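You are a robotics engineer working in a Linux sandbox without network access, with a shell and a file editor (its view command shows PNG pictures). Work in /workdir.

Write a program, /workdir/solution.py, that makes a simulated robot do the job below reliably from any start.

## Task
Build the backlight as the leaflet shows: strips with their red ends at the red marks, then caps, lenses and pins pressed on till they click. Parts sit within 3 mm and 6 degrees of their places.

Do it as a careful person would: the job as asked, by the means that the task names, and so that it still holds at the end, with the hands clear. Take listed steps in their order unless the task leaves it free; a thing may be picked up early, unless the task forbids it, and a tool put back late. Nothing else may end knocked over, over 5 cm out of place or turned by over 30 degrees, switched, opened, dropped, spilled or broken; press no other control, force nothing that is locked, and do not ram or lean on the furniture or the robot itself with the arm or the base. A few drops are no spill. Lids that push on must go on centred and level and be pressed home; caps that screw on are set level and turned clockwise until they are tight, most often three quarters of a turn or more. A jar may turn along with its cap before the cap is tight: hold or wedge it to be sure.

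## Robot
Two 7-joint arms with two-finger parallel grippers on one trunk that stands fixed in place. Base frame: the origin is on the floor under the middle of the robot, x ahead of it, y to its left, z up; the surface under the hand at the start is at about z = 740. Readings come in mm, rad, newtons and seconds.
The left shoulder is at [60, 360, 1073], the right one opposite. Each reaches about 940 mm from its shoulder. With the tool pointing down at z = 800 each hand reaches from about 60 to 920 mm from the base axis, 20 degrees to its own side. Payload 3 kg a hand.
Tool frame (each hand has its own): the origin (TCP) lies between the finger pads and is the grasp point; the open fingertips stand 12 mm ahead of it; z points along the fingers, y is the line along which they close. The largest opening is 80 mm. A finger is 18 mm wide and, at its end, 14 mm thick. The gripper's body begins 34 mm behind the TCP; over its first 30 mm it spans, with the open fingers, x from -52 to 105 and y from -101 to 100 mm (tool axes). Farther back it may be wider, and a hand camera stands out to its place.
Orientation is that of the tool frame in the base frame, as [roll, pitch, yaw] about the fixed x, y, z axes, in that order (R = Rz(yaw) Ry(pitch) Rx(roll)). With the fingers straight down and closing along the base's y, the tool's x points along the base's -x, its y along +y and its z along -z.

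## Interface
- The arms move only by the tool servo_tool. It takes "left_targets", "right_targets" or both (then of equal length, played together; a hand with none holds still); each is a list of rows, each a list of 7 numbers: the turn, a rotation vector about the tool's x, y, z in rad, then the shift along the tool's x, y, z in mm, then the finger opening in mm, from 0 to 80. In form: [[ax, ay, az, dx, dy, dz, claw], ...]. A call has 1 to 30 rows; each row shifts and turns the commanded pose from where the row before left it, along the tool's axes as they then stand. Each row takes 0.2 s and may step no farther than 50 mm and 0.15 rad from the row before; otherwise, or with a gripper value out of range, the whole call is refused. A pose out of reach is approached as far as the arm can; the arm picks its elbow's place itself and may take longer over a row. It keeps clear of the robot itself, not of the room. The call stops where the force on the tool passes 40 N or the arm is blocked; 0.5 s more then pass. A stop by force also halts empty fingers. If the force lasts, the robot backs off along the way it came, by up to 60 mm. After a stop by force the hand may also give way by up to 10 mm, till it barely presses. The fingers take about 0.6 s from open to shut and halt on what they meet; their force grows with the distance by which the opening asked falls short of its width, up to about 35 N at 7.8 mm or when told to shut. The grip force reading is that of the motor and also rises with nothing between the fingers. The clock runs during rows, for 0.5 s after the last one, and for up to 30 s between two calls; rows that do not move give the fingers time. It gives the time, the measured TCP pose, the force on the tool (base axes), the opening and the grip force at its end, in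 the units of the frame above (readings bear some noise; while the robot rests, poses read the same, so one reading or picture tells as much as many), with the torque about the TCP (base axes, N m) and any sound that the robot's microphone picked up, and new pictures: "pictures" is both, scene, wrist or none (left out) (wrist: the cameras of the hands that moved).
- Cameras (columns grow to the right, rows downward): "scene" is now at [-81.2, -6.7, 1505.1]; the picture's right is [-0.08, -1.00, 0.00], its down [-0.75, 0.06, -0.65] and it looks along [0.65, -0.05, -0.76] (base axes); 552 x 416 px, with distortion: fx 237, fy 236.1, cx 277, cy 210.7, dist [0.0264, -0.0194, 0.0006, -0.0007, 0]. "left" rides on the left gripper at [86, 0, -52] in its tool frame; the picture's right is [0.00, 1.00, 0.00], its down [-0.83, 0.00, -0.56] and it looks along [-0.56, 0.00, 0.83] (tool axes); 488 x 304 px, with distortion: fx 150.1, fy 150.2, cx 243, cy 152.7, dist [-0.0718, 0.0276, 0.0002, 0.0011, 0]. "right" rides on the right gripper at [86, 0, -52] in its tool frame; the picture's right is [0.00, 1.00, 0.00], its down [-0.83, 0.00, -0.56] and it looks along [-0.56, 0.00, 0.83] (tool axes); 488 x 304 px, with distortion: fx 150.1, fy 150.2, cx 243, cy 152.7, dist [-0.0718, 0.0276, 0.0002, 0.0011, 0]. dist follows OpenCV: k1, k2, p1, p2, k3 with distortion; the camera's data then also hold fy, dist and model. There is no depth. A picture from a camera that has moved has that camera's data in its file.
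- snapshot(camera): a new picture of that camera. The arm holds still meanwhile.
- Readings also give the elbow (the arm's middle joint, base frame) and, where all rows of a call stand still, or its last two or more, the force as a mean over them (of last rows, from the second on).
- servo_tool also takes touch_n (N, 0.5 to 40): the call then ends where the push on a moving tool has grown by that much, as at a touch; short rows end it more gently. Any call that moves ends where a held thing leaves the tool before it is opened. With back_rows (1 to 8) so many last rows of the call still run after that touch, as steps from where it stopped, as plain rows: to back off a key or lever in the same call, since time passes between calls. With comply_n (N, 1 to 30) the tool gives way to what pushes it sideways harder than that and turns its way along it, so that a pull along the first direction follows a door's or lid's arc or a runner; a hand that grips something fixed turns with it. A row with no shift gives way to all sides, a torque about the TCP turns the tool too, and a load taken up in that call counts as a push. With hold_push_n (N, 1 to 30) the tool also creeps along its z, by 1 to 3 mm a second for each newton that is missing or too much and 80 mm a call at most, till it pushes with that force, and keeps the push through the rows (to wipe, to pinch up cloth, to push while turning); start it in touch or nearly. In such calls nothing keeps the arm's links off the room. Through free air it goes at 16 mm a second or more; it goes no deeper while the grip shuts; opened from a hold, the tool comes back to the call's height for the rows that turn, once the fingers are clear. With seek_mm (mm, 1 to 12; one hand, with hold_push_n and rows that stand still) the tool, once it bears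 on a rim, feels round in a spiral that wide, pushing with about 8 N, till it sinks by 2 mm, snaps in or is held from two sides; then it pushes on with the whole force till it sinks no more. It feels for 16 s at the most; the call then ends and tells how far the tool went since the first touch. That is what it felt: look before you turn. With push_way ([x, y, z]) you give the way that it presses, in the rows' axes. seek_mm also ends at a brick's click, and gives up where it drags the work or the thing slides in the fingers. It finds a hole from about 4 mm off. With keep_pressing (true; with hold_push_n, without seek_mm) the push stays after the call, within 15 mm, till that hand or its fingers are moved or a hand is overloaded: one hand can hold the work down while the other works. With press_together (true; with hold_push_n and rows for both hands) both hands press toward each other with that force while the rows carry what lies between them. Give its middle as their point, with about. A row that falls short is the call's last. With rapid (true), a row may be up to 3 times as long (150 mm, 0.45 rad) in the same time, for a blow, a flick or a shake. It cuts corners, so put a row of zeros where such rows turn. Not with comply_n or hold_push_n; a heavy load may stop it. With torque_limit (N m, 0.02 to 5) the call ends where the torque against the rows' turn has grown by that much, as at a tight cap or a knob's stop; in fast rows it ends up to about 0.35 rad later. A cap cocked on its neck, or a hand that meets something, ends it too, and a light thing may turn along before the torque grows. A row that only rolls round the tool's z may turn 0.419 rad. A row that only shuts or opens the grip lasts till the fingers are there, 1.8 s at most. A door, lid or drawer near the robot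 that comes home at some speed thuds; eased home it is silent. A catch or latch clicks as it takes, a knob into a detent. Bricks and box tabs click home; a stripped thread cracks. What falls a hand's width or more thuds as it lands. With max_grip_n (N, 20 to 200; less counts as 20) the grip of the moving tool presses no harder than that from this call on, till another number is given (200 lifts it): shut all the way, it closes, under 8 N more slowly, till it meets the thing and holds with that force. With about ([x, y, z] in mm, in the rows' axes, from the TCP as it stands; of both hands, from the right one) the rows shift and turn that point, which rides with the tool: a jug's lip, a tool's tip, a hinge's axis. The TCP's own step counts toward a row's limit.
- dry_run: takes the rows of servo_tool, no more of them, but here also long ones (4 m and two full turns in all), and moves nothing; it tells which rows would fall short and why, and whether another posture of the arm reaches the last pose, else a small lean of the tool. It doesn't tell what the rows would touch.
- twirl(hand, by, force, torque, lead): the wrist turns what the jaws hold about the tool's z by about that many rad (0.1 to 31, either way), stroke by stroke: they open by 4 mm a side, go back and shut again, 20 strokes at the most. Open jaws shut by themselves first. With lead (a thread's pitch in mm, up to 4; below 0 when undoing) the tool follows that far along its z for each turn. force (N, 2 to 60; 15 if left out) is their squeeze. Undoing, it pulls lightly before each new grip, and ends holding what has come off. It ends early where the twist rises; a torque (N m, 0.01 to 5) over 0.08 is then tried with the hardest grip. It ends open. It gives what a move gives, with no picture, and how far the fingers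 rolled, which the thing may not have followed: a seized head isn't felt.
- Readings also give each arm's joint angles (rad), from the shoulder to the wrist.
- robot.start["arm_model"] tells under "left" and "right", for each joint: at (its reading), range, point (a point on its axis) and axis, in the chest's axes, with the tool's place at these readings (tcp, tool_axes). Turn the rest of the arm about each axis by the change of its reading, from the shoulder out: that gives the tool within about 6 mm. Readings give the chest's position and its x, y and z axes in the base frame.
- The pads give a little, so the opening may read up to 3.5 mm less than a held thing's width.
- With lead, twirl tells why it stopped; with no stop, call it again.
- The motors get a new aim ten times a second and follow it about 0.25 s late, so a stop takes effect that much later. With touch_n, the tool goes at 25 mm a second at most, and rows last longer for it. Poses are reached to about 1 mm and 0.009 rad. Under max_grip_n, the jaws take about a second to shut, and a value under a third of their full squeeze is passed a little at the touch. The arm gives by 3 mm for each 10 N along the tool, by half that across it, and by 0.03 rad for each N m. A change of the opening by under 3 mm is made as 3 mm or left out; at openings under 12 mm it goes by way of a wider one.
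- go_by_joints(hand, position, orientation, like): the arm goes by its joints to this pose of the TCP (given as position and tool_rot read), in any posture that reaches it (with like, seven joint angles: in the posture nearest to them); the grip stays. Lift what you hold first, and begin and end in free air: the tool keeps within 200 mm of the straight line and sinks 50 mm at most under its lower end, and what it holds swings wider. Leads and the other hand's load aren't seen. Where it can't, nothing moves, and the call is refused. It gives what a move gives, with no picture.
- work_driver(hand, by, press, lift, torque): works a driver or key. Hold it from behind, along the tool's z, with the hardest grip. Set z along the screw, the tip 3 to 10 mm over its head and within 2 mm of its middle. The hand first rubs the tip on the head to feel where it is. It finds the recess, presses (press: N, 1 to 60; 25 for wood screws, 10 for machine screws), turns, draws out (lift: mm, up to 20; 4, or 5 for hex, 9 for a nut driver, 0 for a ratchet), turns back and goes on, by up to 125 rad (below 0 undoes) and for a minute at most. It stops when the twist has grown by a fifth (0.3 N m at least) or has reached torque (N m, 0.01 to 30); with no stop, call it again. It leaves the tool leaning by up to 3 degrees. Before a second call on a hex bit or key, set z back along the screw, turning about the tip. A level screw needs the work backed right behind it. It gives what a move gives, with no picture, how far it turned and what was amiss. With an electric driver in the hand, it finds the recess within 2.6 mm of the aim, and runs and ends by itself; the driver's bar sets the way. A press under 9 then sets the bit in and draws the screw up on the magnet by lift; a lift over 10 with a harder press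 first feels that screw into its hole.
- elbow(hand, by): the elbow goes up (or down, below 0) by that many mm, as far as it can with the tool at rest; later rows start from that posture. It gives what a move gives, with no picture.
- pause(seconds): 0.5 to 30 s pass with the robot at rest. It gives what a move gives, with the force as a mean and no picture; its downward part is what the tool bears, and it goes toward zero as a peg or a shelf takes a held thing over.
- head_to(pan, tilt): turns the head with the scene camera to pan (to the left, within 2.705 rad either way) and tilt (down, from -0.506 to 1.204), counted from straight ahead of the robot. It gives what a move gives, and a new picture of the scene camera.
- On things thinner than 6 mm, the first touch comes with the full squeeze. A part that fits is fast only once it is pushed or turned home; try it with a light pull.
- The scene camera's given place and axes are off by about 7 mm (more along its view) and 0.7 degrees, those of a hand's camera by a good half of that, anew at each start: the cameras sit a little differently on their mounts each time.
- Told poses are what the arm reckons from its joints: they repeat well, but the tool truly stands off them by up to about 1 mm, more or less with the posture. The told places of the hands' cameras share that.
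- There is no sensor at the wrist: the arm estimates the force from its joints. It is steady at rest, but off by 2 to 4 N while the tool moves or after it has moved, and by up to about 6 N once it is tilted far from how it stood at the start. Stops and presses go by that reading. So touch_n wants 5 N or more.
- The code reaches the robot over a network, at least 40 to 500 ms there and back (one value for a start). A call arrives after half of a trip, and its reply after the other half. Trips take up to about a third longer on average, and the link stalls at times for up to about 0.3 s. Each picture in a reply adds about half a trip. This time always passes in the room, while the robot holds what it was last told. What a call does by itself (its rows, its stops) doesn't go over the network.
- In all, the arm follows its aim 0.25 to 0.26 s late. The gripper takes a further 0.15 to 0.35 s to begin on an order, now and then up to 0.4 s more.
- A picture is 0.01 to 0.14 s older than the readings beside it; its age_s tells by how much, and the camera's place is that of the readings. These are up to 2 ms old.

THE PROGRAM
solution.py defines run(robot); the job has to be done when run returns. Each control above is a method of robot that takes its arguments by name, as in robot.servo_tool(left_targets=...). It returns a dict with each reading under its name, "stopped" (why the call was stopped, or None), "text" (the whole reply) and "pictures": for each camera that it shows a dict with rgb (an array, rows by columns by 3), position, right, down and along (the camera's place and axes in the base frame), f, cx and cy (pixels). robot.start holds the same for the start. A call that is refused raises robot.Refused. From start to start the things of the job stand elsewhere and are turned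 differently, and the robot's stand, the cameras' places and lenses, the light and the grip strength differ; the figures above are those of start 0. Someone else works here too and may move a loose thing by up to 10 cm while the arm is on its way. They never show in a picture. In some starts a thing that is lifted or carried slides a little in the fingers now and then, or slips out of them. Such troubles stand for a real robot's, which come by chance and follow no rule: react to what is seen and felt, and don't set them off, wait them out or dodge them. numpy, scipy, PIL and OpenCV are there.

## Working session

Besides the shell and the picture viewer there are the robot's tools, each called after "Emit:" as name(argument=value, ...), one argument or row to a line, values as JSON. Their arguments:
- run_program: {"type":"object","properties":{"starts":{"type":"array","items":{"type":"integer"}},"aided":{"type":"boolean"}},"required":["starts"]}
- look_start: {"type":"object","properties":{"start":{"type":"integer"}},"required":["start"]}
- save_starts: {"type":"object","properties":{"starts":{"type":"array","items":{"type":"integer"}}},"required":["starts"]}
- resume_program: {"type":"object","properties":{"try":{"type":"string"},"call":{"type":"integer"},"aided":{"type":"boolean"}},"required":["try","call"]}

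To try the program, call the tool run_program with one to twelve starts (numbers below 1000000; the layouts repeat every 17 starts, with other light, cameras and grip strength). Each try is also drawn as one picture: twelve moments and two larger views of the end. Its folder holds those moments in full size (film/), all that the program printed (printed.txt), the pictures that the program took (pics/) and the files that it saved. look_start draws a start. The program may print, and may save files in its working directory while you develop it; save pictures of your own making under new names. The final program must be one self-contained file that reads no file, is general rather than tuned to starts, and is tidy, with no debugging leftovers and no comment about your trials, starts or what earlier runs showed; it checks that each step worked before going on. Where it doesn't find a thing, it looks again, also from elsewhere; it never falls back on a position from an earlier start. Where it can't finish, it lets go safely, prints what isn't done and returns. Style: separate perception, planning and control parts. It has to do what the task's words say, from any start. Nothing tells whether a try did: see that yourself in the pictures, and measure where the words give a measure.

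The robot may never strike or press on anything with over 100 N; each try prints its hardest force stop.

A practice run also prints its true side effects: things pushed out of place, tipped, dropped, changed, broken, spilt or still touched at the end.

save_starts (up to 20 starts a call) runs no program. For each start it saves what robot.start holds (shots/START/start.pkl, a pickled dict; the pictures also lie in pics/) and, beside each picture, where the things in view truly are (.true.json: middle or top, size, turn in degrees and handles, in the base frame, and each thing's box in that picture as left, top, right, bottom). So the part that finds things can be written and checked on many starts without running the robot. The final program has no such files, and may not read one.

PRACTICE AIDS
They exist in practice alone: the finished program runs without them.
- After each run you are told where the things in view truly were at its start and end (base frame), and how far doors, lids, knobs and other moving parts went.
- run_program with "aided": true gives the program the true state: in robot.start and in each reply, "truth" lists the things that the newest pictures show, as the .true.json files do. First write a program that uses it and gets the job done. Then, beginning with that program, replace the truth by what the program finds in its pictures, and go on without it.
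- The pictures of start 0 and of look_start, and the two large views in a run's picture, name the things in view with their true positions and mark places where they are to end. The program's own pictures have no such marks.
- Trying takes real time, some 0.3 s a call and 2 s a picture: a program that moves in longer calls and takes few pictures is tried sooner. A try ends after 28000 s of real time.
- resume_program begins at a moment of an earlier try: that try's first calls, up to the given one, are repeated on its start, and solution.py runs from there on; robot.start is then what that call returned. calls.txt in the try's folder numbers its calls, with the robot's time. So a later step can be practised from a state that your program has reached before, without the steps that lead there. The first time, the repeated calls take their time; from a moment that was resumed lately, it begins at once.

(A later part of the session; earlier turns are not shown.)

View /workdir/v/l0.png

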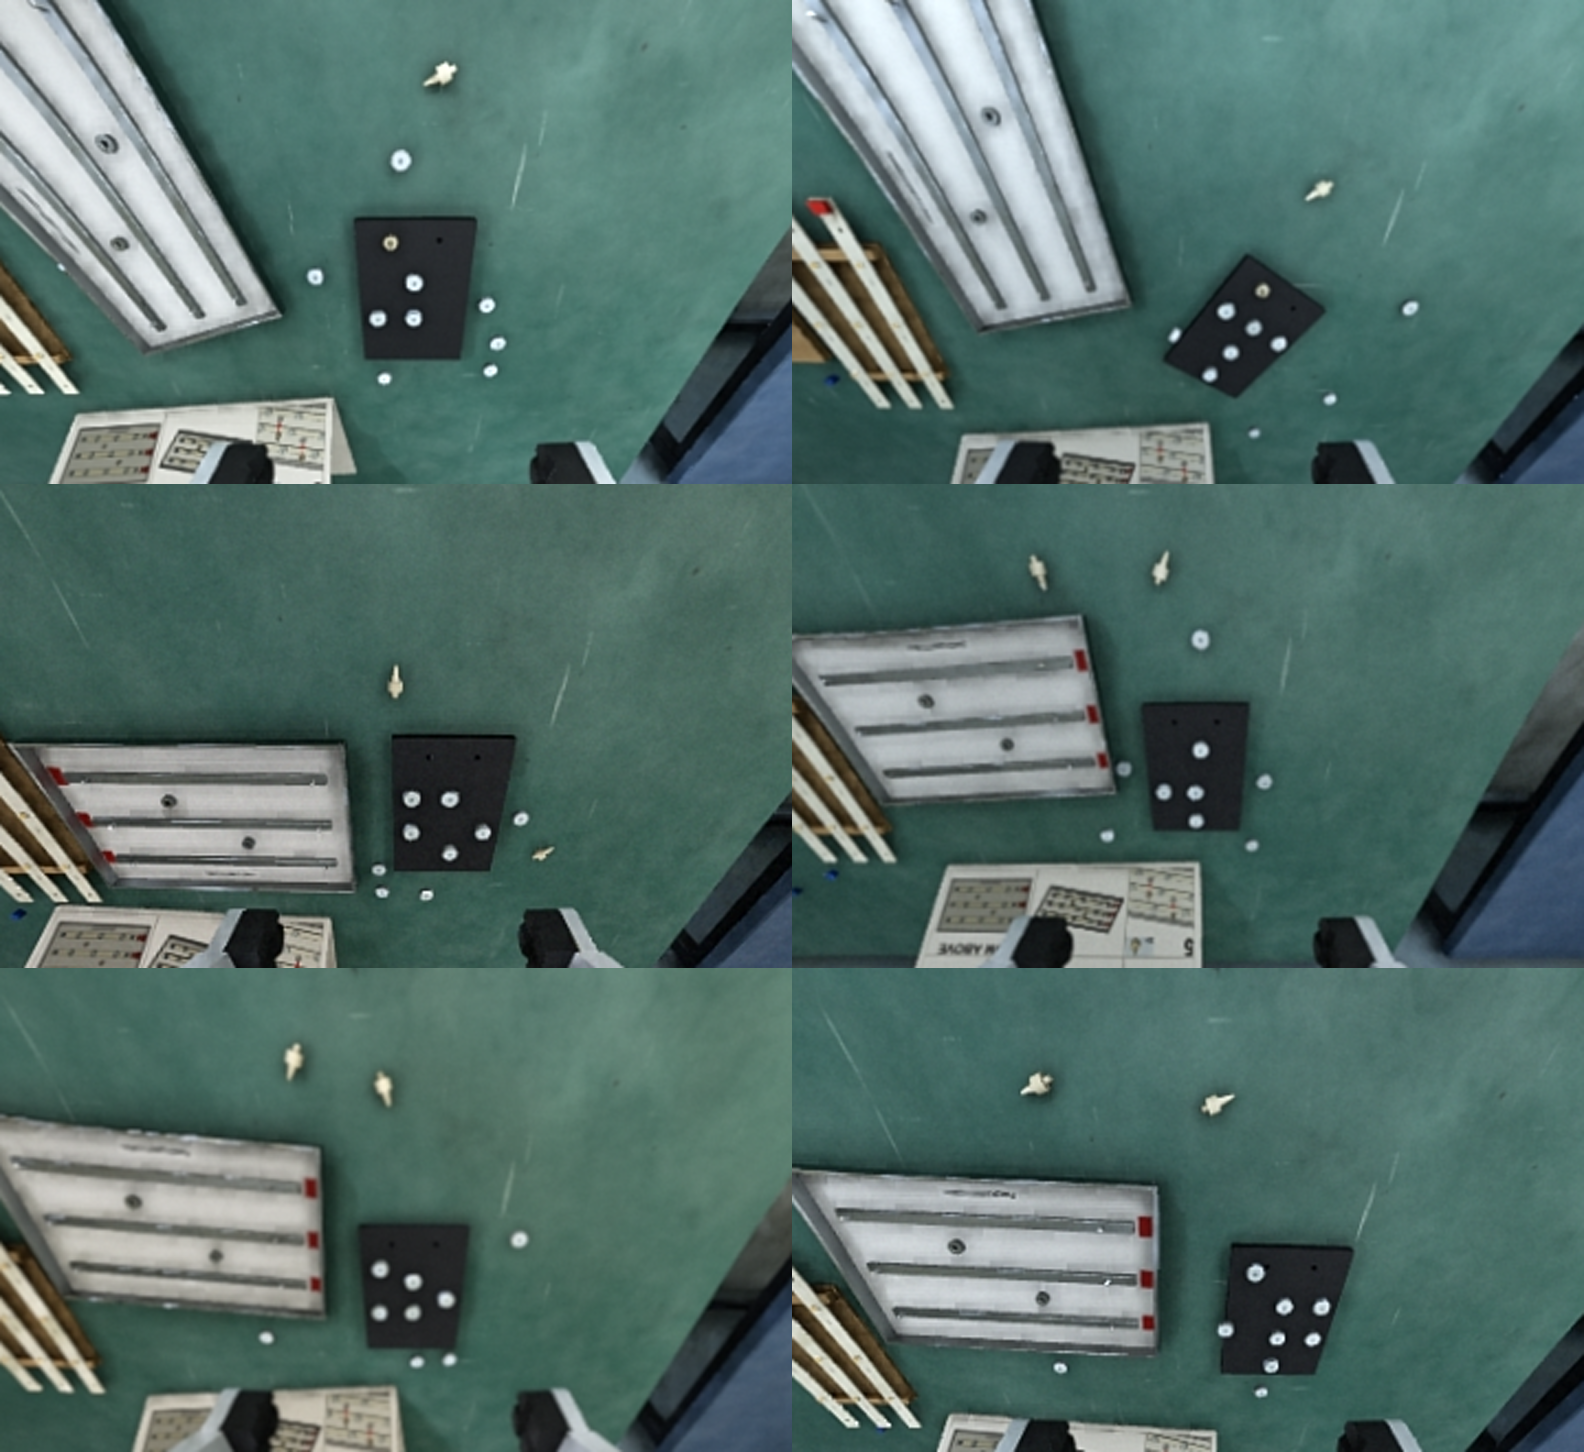

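View /workdir/v/r0.png

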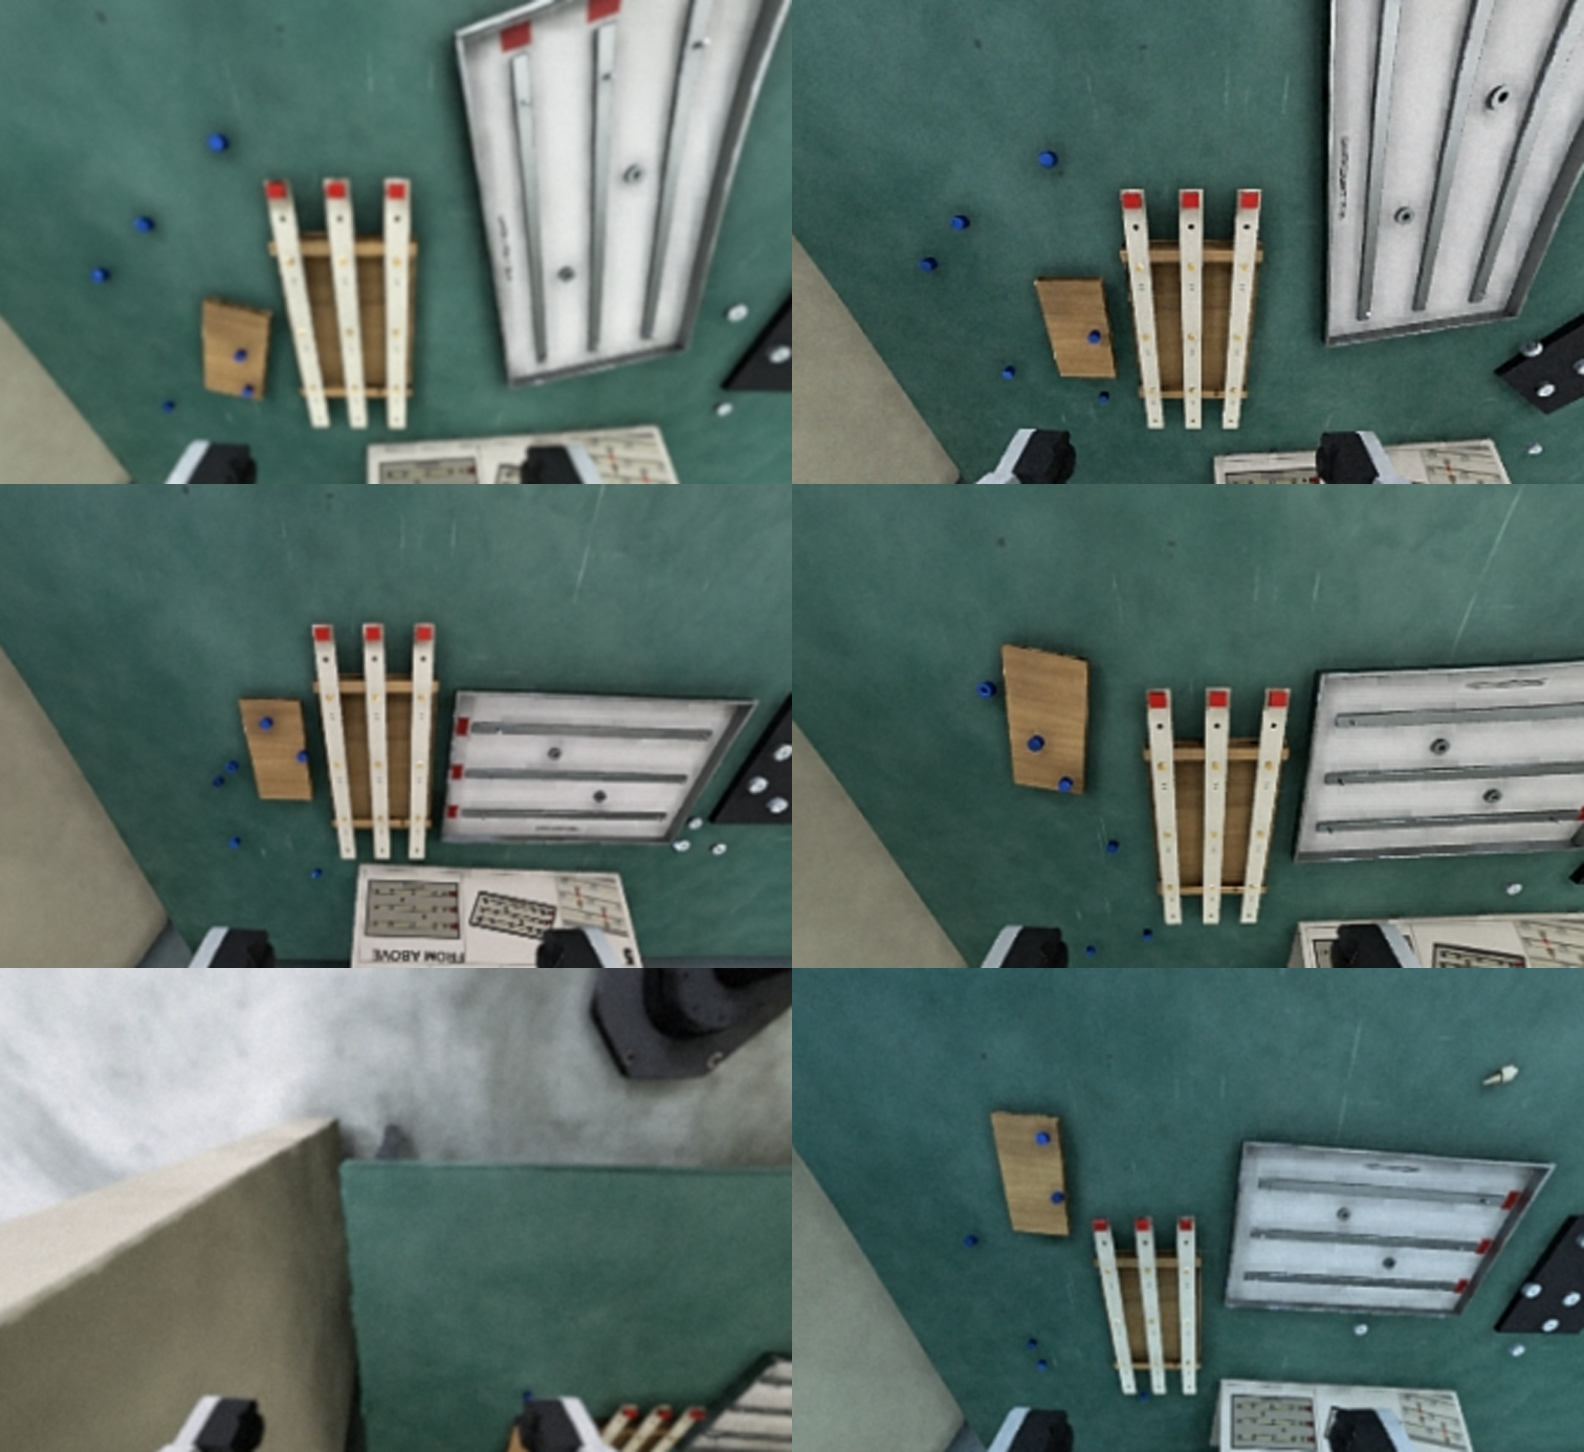

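```bash
mkdir -p /workdir/dev; cd /workdir; cat > dev/base0.py <<'EOF'
import numpy as np, cv2, pickle, time
from scipy.spatial.transform import Rotation as Rot
np.set_printoptions(precision=2, suppress=True, linewidth=160)
DOWN = np.diag([-1.,1,-1])
def Rz(a): return Rot.from_euler('z',a).as_matrix()
def Ry(a): return Rot.from_euler('y',a).as_matrix()
def Rx(a): return Rot.from_euler('x',a).as_matrix()
def T(yaw=0,tilt=0): return Rz(np.radians(yaw))@Ry(np.radians(tilt))@DOWN
class Dev:
    def __init__(s, robot):
        s.r=robot; s.last=robot.start; s.n=0; s.log=[]
        s.open={h:robot.start[h+'_opening'] for h in ('left','right')}
        s.truth=robot.start.get('truth')
    def pose(s,h):
        return np.array(s.last[h+'_position'],float), Rot.from_euler('xyz',s.last[h+'_tool_rot']).as_matrix()
    def rows(s,h,p,R,op,step=45,ang=.14,n=None):
        p0,R0=s.pose(h)
        rv=Rot.from_matrix(R0.T@R).as_rotvec()
        n=n or max(1,int(np.ceil(max(np.linalg.norm(p-p0)/step,np.linalg.norm(rv)/ang))))
        out=[];Rc=R0
        for i in range(n):
            out.append([*map(float,rv/n),*map(float,Rc.T@(p-p0)/n),float(op)])
            Rc=Rc@Rot.from_rotvec(rv/n).as_matrix()
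        return out
    def call(s,h,rows,**k):
        s.open[h]=rows[-1][6]
        r=s.r.servo_tool(**{h+'_targets':rows},**k); s.got(r)
        if r['stopped']: print('STOP',r['stopped'])
        return r
    def got(s,r):
        s.last={**s.last,**r}
        if r.get('truth'): s.truth=r['truth']
        if r.get('pictures'):
            s.log.append({k:v for k,v in s.last.items() if k!='arm_model'})
        return r
    def move(s,h,p,R=None,op=None,step=45,n=None,**k):
        p=np.array(p,float)
        R=s.pose(h)[1] if R is None else R
        op=s.open[h] if op is None else op
        rows=s.rows(h,p,R,op,step,n=n)
        while len(rows)>30:
            s.call(h,rows[:30]); rows=rows[30:]
        r=s.call(h,rows,**k)
        p1,R1=s.pose(h)
        print(h,'->',p,'err',p1-p,np.degrees(Rot.from_matrix(R1@R.T).as_rotvec()),'F',r[h+'_contact_force'],'op',r[h+'_opening'],r[h+'_grasp_force'],'t',r['clock'])
        return r
    def snap(s,h): return s.got(s.r.snapshot(camera=h))
    def save(s): pickle.dump(s.log,open('log.pkl','wb'))
EOF
cat > dev/e1.py <<'EOF'
def run(robot):
    d=Dev(robot)
    print(robot.start.keys()); print(robot.start.get('truth'))
    r=d.move('left',[760,200,900],T(0,0)); print(r['text']); print(r.keys())
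    r=d.snap('left'); print(r['text']); print(r.keys())
    d.move('left',[740,250,800],T(0,0),pictures='wrist')
    d.move('left',[640,230,810],T(0,0),pictures='wrist')
    d.move('left',[500,240,780],T(0,0),pictures='wrist')
    d.move('left',[520,240,770],T(0,0),pictures='wrist')
    d.move('left',[520,240,850],T(0,0))
    d.move('left',[560,400,950],T(0,0))
    d.move('right',[600,-272,820],T(0,0),pictures='wrist')
    d.move('right',[700,-272,810],T(0,0),pictures='wrist')
    d.move('right',[800,-272,810],T(0,0),pictures='wrist')
    d.move('right',[520,-370,770],T(0,0),pictures='wrist')
    d.move('right',[520,-370,860],T(0,0))
    d.move('right',[600,-30,880],T(17,0),pictures='wrist')
    d.move('right',[490,-56,790],T(17,0),pictures='wrist')
    d.move('right',[590,-26,790],T(17,0),pictures='wrist')
    d.move('right',[700,6,790],T(17,0),pictures='wrist')
    d.move('right',[700,6,860],T(17,0))
    d.move('right',[760,-60,900],T(0,-40),pictures='both')
    d.move('right',[760,60,900],T(0,-40),pictures='wrist')
    d.save()
EOF
cat dev/base0.py dev/e1.py > solution.py
```

```text
(no output)
```

Emit:
run_program(
  starts=[1],
  aided=true,
)

```text
start 1: the program crashed; ended at 0 s after 1 calls; force stops 0; side effects: none; picture: runs/003_start1/film.png
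truly, at the start (base frame, mm): backlight chassis middle [501.0, -53.0, 750.0], turned 11.0 degrees; diode strip middle [673.0, -222.0, 762.0], turned 0.0 degrees; diode strip middle [673.0, -272.0, 762.0], turned 0.0 degrees; diode strip middle [673.0, -322.0, 762.0], turned 0.0 degrees; retaining cap middle [739.0, -506.0, 745.0], turned -44.0 degrees; retaining cap middle [676.0, -381.0, 757.0], turned -91.0 degrees; retaining cap middle [551.0, -495.0, 745.0], turned 125.0 degrees; retaining cap middle [499.0, -395.0, 745.0], turned -49.0 degrees; retaining cap middle [593.0, -547.0, 745.0], turned -174.0 degrees; diode lens middle [815.0, 360.0, 744.0], turned -74.0 degrees; diode lens middle [756.0, 177.0, 756.0], turned -124.0 degrees; diode lens middle [892.0, 254.0, 744.0], turned -84.0 degrees; diode lens middle [658.0, 426.0, 744.0], turned -85.0 degrees; diode lens middle [718.0, 203.0, 756.0], turned -124.0 degrees; diode lens middle [696.0, 130.0, 749.0], turned 142.0 degrees; diode lens middle [704.0, 263.0, 756.0], turned -124.0 degrees
truly, at the end (base frame, mm): backlight chassis middle [501.0, -53.0, 750.0], turned 11.0 degrees; diode strip middle [673.0, -222.0, 762.0], turned 0.0 degrees; diode strip middle [673.0, -272.0, 762.0], turned 0.0 degrees; diode strip middle [673.0, -322.0, 762.0], turned 0.0 degrees; retaining cap middle [739.0, -506.0, 745.0], turned -44.0 degrees; retaining cap middle [676.0, -381.0, 757.0], turned -91.0 degrees; retaining cap middle [551.0, -495.0, 745.0], turned 125.0 degrees; retaining cap middle [499.0, -395.0, 745.0], turned -49.0 degrees; retaining cap middle [593.0, -547.0, 745.0], turned -174.0 degrees; diode lens middle [815.0, 360.0, 744.0], turned -74.0 degrees; diode lens middle [756.0, 177.0,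 756.0], turned -124.0 degrees; diode lens middle [892.0, 254.0, 744.0], turned -84.0 degrees; diode lens middle [658.0, 426.0, 744.0], turned -85.0 degrees; diode lens middle [718.0, 203.0, 756.0], turned -124.0 degrees; diode lens middle [696.0, 130.0, 749.0], turned 142.0 degrees; diode lens middle [704.0, 263.0, 756.0], turned -124.0 degrees
t': 0, 'foot_top_z': [758.0, 767.0]}, {'name': 'retaining cap', 'centre': [739.0, -506.0, 745.0], 'size': [12.0, 12.0, 11.0], 'yaw': -44.0, 'tilt': 0, 'foot_top_z': [740.0, 751.0]}, {'name': 'retaining cap', 'centre': [676.0, -381.0, 757.0], 'size': [12.0, 12.0, 11.0], 'yaw': -91.0, 'tilt': 0, 'foot_top_z': [752.0, 763.0]}, {'name': 'retaining cap', 'centre': [551.0, -495.0, 745.0], 'size': [12.0, 12.0, 11.0], 'yaw': 125.0, 'tilt': 0, 'foot_top_z': [740.0, 751.0]}, {'name': 'retaining cap', 'centre': [499.0, -395.0, 745.0], 'size': [12.0, 12.0, 11.0], 'yaw': -49.0, 'tilt': 0, 'foot_top_z': [740.0, 751.0]}, {'name': 'retaining cap', 'centre': [593.0, -547.0, 745.0], 'size': [12.0, 12.0, 11.0], 'yaw': -174.0, 'tilt': 0, 'foot_top_z': [740.0, 751.0]}, {'name': 'diode lens', 'centre': [815.0, 360.0, 744.0], 'size': [18.0, 18.0, 8.0], 'yaw': -74.0, 'tilt': 0, 'foot_top_z': [740.0, 748.0]}, {'name': 'diode lens', 'centre': [756.0, 177.0, 756.0], 'size': [18.0, 18.0, 8.0], 'yaw': -124.0, 'tilt': 0, 'foot_top_z': [752.0, 760.0]}, {'name': 'diode lens', 'centre': [892.0, 254.0, 744.0], 'size': [18.0, 18.0, 8.0], 'yaw': -84.0, 'tilt': 0, 'foot_top_z': [740.0, 748.0]}, {'name': 'diode lens', 'centre': [658.0, 426.0, 744.0], 'size': [18.0, 18.0, 8.0], 'yaw': -85.0, 'tilt': 0, 'foot_top_z': [740.0, 748.0]}, {'name': 'diode lens', 'centre': [718.0, 203.0, 756.0], 'size': [18.0, 18.0, 8.0], 'yaw': -124.0, 'tilt': 0, 'foot_top_z': [752.0, 760.0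]}, {'name': 'diode lens', 'centre': [696.0, 130.0, 749.0], 'size': [18.0, 18.0, 8.0], 'yaw': 142.0, 'tilt': 95, 'foot_top_z': [736.0, 762.0]}, {'name': 'diode lens', 'centre': [704.0, 263.0, 756.0], 'size': [18.0, 18.0, 8.0], 'yaw': -124.0, 'tilt': 0, 'foot_top_z': [752.0, 760.0]}]
Traceback (most recent call last):
  File "solution.py", line 52, in run
    r=d.move('left',[760,200,900],T(0,0)); print(r['text']); print(r.keys())
  File "solution.py", line 43, in move
    r=s.call(h,rows,**k)
  File "solution.py", line 27, in call
    r=s.r.servo_tool(**{h+'_targets':rows},**k); s.got(r)
Refused: 80.1 is not a number from 0 to 80
```

```bash
cd /workdir; sed -i "s/s.open={h:robot.start\[h+'_opening'\] for/s.open={h:min(80,robot.start[h+'_opening']) for/" dev/base0.py; sed -i "s/print(robot.start.keys()); print(robot.start.get('truth'))/pass/" dev/e1.py; cat dev/base0.py dev/e1.py > solution.py
```

```text
(no output)
```

Emit:
run_program(
  starts=[0],
  aided=true,
)

```text
start 0: the program ran to its end; ended at 34 s after 20 calls; force stops 0; side effects: none; picture: runs/004_start0/film.png
truly, at the start (base frame, mm): backlight chassis middle [563.0, -34.0, 750.0], turned 17.0 degrees; diode strip middle [673.0, -222.0, 762.0], turned 0.0 degrees; diode strip middle [673.0, -272.0, 762.0], turned 0.0 degrees; diode strip middle [673.0, -322.0, 762.0], turned 0.0 degrees; retaining cap middle [761.0, -405.0, 757.0], turned -107.0 degrees; retaining cap middle [805.0, -533.0, 745.0], turned -76.0 degrees; retaining cap middle [707.0, -400.0, 757.0], turned -1.0 degrees; retaining cap middle [614.0, -530.0, 745.0], turned -27.0 degrees; retaining cap middle [496.0, -370.0, 745.0], turned 28.0 degrees; retaining cap middle [562.0, -460.0, 745.0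], turned -83.0 degrees; diode lens middle [690.0, 357.0, 744.0], turned -50.0 degrees; diode lens middle [791.0, 376.0, 744.0], turned -75.0 degrees; diode lens middle [805.0, 232.0, 744.0], turned 5.0 degrees; diode lens middle [746.0, 380.0, 744.0], turned 30.0 degrees; diode lens middle [701.0, 270.0, 756.0], turned -90.0 degrees; diode lens middle [701.0, 228.0, 756.0], turned -90.0 degrees
truly, at the end (base frame, mm): backlight chassis middle [563.0, -34.0, 750.0], turned 17.0 degrees; diode strip middle [673.0, -222.0, 762.0], turned 0.0 degrees; diode strip middle [673.0, -272.0, 762.0], turned 0.0 degrees; diode strip middle [646.0, -325.0, 762.0], turned 2.0 degrees; diode lens middle [690.0, 357.0, 744.0], turned -50.0 degrees; diode lens middle [791.0, 376.0, 744.0], turned -75.0 degrees; diode lens middle [805.0, 232.0, 744.0], turned 5.0 degrees; diode lens middle [746.0, 380.0, 744.0], turned 30.0 degrees; diode lens middle [701.0, 270.0, 756.0], turned -90.0 degrees; diode lens middle [701.0, 228.0, 756.0], turned -90.0 degrees; diode lens middle [535.0, 255.0, 744.0], turned 78.0 degrees; diode lens middle [655.0, 270.0, 756.0], turned -90.0 degrees; diode lens middle [653.0, 159.0, 744.0], turned 153.0 degrees; support pin middle [470.0, 288.0, 746.0], turned 25.0 degrees; support pin middle [609.0, 245.0, 760.0], turned -90.0 degrees; leaflet middle [959.0, -45.0, 873.0], turned -84.0 degrees
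 [[1.0, -0.0001, 0.0003], [0.0001, 1.0, 0.0001], [-0.0003, -0.0001, 1.0]]
head pan, tilt: [-0.08, 0.859]
dict_keys(['stopped', 'text', 'clock', 'left_position', 'left_tool_rot', 'left_contact_force', 'left_moment', 'left_opening', 'left_grasp_force', 'left_joint angles', 'left_elbow', 'right_position', 'right_tool_rot', 'right_contact_force', 'right_moment', 'right_opening', 'right_grasp_force', 'right_joint angles', 'right_elbow', "left joints allow a turn about the tool's z of", 'chest position', 'chest axes', 'head pan, tilt', 'truth', 'pictures'])
taken
dict_keys(['stopped', 'text', 'taken', 'truth', 'pictures'])
left -> [740. 250. 800.] err [-0.1 -0.9 -0.2] [-0.49 -0.12  0.32] F [-0.5, 0.2, -0.7] op 80.0 0.0 t 3.6
left -> [640. 230. 810.] err [-0.8  1.1 -0.9] [ 0.09 -0.23 -0.09] F [1.2, 0.7, -1.1] op 80.0 0.0 t 5.1
left -> [500. 240. 780.] err [0.6 0.9 1.9] [-0.03  0.17 -0.21] F [1.2, 0.6, 0.6] op 80.0 0.0 t 6.8
left -> [520. 240. 770.] err [-0.4  0.  -0.8] [ 0.03  0.52 -0.21] F [-0.9, 0.2, 0.4] op 80.0 0.1 t 7.8
left -> [520. 240. 850.] err [ 0.5 -0.9  0.7] [ 0.02 -0.23  0.38] F [-0.2, 0.5, -1.4] op 80.0 0.1 t 9.2
left -> [560. 400. 950.] err [-0.8 -0.2  0.1] [ 0.32 -0.23 -0.32] F [0.4, -0.1, -1.1] op 80.0 0.0 t 11.0
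right -> [ 600. -272.  820.] err [0.  0.2 0.4] [ 0.09 -0.   -0.09] F [0.8, 0.3, 0.1] op 80.0 0.1 t 12.8
right -> [ 700. -272.  810.] err [ 0.1  0.1 -0.4] [ 0.03  0.11 -0.09] F [1.4, -0.2, 0.0] op 80.0 0.0 t 14.3
right -> [ 800. -272.  810.] err [-0.5 -0.3 -0.1] [ 0.09  0.11 -0.09] F [1.5, 0.7, 0.4] op 80.0 0.1 t 15.9
right -> [ 520. -370.  770.] err [ 2.  -0.1  0.3] [-0.09 -0.23  0.32] F [1.3, -0.6, 0.5] op 80.0 0.0 t 19.0
right -> [ 520. -370.  860.] err [-0.2 -0.2 -0.3] [-0.09 -0.11 -0.21] F [1.0, 0.4, 0.7] op 80.0 0.1 t 20.4
right -> [600. -30. 880.] err [-0.8  0.5 -0.3] [-0.25  0.1  -0.12] F [0.8, -0.6, 0.2] op 80.0 0.1 t 22.8
right -> [490. -56. 790.] err [-0.8 -0.6 -0.2] [ 0.32 -0.32  0.4 ] F [1.5, 0.1, 0.9] op 80.0 0.0 t 24.5
right -> [590. -26. 790.] err [ 0.  -0.4 -0.5] [-0.05  0.28 -0.01] F [0.7, 0.8, -0.4] op 80.0 0.0 t 26.7
right -> [700.   6. 790.] err [-0.4 -0.3 -0.1] [ 0.1  -0.21 -0.12] F [1.0, -0.7, -0.9] op 80.0 0.0 t 28.4
right -> [700.   6. 860.] err [0. 0. 0.] [-0.28  0.21 -0.12] F [1.4, 0.2, -1.7] op 80.0 0.1 t 29.7
right -> [760. -60. 900.] err [0.4 0.4 0. ] [0.29 0.01 0.04] F [1.1, -1.2, -0.9] op 80.0 0.0 t 31.8
right -> [760.  60. 900.] err [ 0.2 -0.9 -0.5] [-0.38  0.12  0.  ] F [0.2, 0.2, 0.4] op 80.0 0.0 t 34.2
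```

```bash
cd /workdir; ls runs/*/ runs/004*/pics; cat runs/004*/printed.txt | cut -c1-400; cat runs/004*/calls.txt | cut -c1-200
```

```text
runs/002_start4/:
pics

runs/003_start1/:
film
film.png
pics
printed.txt
solution.py

runs/004_start0/:
calls.txt
film
film.png
log.pkl
pics
printed.txt
solution.py

runs/004_start0/pics:
000_left.json
000_left.png
000_right.json
000_right.png
000_scene.json
000_scene.png
002_left.json
002_left.png
003_left.json
003_left.png
004_left.json
004_left.png
006_left.json
006_left.png
007_left.json
007_left.png
011_right.json
011_right.png
012_right.json
012_right.png
013_right.json
013_right.png
014_right.json
014_right.png
017_right.json
017_right.png
018_right.json
018_right.png
020_right.json
020_right.png
021_right.json
021_right.png
024_right.json
024_right.png
024_scene.json
024_scene.png
025_right.json
025_right.png
left -> [760. 200. 900.] err [0.2 0.5 0.4] [ 0.21 -0.   -0.09] F [-0.7, 1.4, -0.6] op 80.0 0.1 t 1.9
clock: 1.9
left_position: [760.2, 200.5, 900.4]
left_tool_rot: [3.138, 0.0, 3.14]
left_contact_force: [-0.7, 1.4, -0.6]
left_moment: [-0.12, -0.19, -0.15]
left_opening: 80.0
left_grasp_force: 0.1
left_joint angles: [0.178, 0.71, 0.059, 1.47, -0.051, 0.965, 0.25]
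left_elbow: [323.0, 307.9, 1258.8]
right_position: [563.4, -222.1, 1005.9]
right_tool_rot: [3.14, 0.002, 3.14]
right_contact_force: [0.2, -0.8, -0.2]
right_moment: [-0.01, 0.12, 0.01]
right_opening: 80.0
right_grasp_force: 0.1
right_joint angles: [0.161, 0.002, 0.106, 2.246, 0.0, 0.892, 0.267]
right_elbow: [140.1, -338.0, 1388.9]
left joints allow a turn about the tool's z of: [4.189, -2.094]
chest position: [-0.4, -0.1, 1073.1]
chest axes: [[1.0, -0.0001, 0.0003], [0.0001, 1.0, 0.0001], [-0.0003, -0.0001, 1.0]]
head pan, tilt: [-0.08, 0.859]
dict_keys(['stopped', 'text', 'clock', 'left_position', 'left_tool_rot', 'left_contact_force', 'left_moment', 'left_opening', 'left_grasp_force', 'left_joint angles', 'left_elbow', 'right_position', 'right_tool_rot', 'right_contact_force', 'right_moment', 'right_opening', 'right_grasp_force', 'right_joint angles', 'right_elbow', "left joints allow a turn about the tool's z of", 'chest position', '
taken
dict_keys(['stopped', 'text', 'taken', 'truth', 'pictures'])
left -> [740. 250. 800.] err [-0.1 -0.9 -0.2] [-0.49 -0.12  0.32] F [-0.5, 0.2, -0.7] op 80.0 0.0 t 3.6
left -> [640. 230. 810.] err [-0.8  1.1 -0.9] [ 0.09 -0.23 -0.09] F [1.2, 0.7, -1.1] op 80.0 0.0 t 5.1
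left -> [500. 240. 780.] err [0.6 0.9 1.9] [-0.03  0.17 -0.21] F [1.2, 0.6, 0.6] op 80.0 0.0 t 6.8
left -> [520. 240. 770.] err [-0.4  0.  -0.8] [ 0.03  0.52 -0.21] F [-0.9, 0.2, 0.4] op 80.0 0.1 t 7.8
left -> [520. 240. 850.] err [ 0.5 -0.9  0.7] [ 0.02 -0.23  0.38] F [-0.2, 0.5, -1.4] op 80.0 0.1 t 9.2
left -> [560. 400. 950.] err [-0.8 -0.2  0.1] [ 0.32 -0.23 -0.32] F [0.4, -0.1, -1.1] op 80.0 0.0 t 11.0
right -> [ 600. -272.  820.] err [0.  0.2 0.4] [ 0.09 -0.   -0.09] F [0.8, 0.3, 0.1] op 80.0 0.1 t 12.8
right -> [ 700. -272.  810.] err [ 0.1  0.1 -0.4] [ 0.03  0.11 -0.09] F [1.4, -0.2, 0.0] op 80.0 0.0 t 14.3
right -> [ 800. -272.  810.] err [-0.5 -0.3 -0.1] [ 0.09  0.11 -0.09] F [1.5, 0.7, 0.4] op 80.0 0.1 t 15.9
right -> [ 520. -370.  770.] err [ 2.  -0.1  0.3] [-0.09 -0.23  0.32] F [1.3, -0.6, 0.5] op 80.0 0.0 t 19.0
right -> [ 520. -370.  860.] err [-0.2 -0.2 -0.3] [-0.09 -0.11 -0.21] F [1.0, 0.4, 0.7] op 80.0 0.1 t 20.4
right -> [600. -30. 880.] err [-0.8  0.5 -0.3] [-0.25  0.1  -0.12] F [0.8, -0.6, 0.2] op 80.0 0.1 t 22.8
right -> [490. -56. 790.] err [-0.8 -0.6 -0.2] [ 0.32 -0.32  0.4 ] F [1.5, 0.1, 0.9] op 80.0 0.0 t 24.5
right -> [590. -26. 790.] err [ 0.  -0.4 -0.5] [-0.05  0.28 -0.01] F [0.7, 0.8, -0.4] op 80.0 0.0 t 26.7
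right -> [700.   6. 790.] err [-0.4 -0.3 -0.1] [ 0.1  -0.21 -0.12] F [1.0, -0.7, -0.9] op 80.0 0.0 t 28.4
right -> [700.   6. 860.] err [0. 0. 0.] [-0.28  0.21 -0.12] F [1.4, 0.2, -1.7] op 80.0 0.1 t 29.7
right -> [760. -60. 900.] err [0.4 0.4 0. ] [0.29 0.01 0.04] F [1.1, -1.2, -0.9] op 80.0 0.0 t 31.8
right -> [760.  60. 900.] err [ 0.2 -0.9 -0.5] [-0.38  0.12  0.  ] F [0.2, 0.2, 0.4] op 80.0 0.0 t 34.2
1 1.9 s servo_tool
2 2.1 s snapshot
3 3.6 s servo_tool
4 5.1 s servo_tool
5 6.8 s servo_tool
6 7.8 s servo_tool
7 9.2 s servo_tool
8 11.0 s servo_tool
9 12.8 s servo_tool
10 14.3 s servo_tool
11 15.9 s servo_tool
12 19.0 s servo_tool
13 20.4 s servo_tool
14 22.8 s servo_tool
15 24.5 s servo_tool
16 26.7 s servo_tool
17 28.4 s servo_tool
18 29.7 s servo_tool
19 31.8 s servo_tool
20 34.2 s servo_tool
```

```bash
cd /workdir; cat > dev/mont.py <<'EOF'
import sys,cv2,numpy as np,glob,os
# mont.py out scale cols [crop=x0,y0,x1,y1] [flip] files...
out,k,cols=sys.argv[1],float(sys.argv[2]),int(sys.argv[3]); rest=sys.argv[4:]
crop=None; flip=False
if rest[0].startswith('crop='): crop=list(map(int,rest.pop(0)[5:].split(',')))
if rest[0]=='flip': flip=True; rest.pop(0)
ims=[]
for f in rest:
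    im=cv2.imread(f)
    if crop: im=im[crop[1]:crop[3],crop[0]:crop[2]]
    if flip: im=im[::-1,::-1]
    im=cv2.resize(im,None,fx=k,fy=k,interpolation=cv2.INTER_CUBIC)
    cv2.putText(im,os.path.basename(f)[:-4],(4,14),0,.5,(0,255,255),1)
    ims.append(im)
H=max(i.shape[0] for i in ims);W=max(i.shape[1] for i in ims)
ims=[cv2.copyMakeBorder(i,0,H-i.shape[0],0,W-i.shape[1],0) for i in ims]
while len(ims)%cols: ims.append(ims[0]*0)
cv2.imwrite(out,np.vstack([np.hstack(ims[i:i+cols]) for i in range(0,len(ims),cols)]))
EOF
P=runs/004_start0/pics; python3 dev/mont.py v/a.png 3.2 1 flip $P/024_right.png; python3 dev/mont.py v/b.png 1.6 2 $P/00[3467]_left.png $P/014_right.png $P/011_right.png;  python3 dev/mont.py v/c.png 1.6 2 $P/01[2378]_right.png $P/02[01]_right.png
```

```text
(no output)
```

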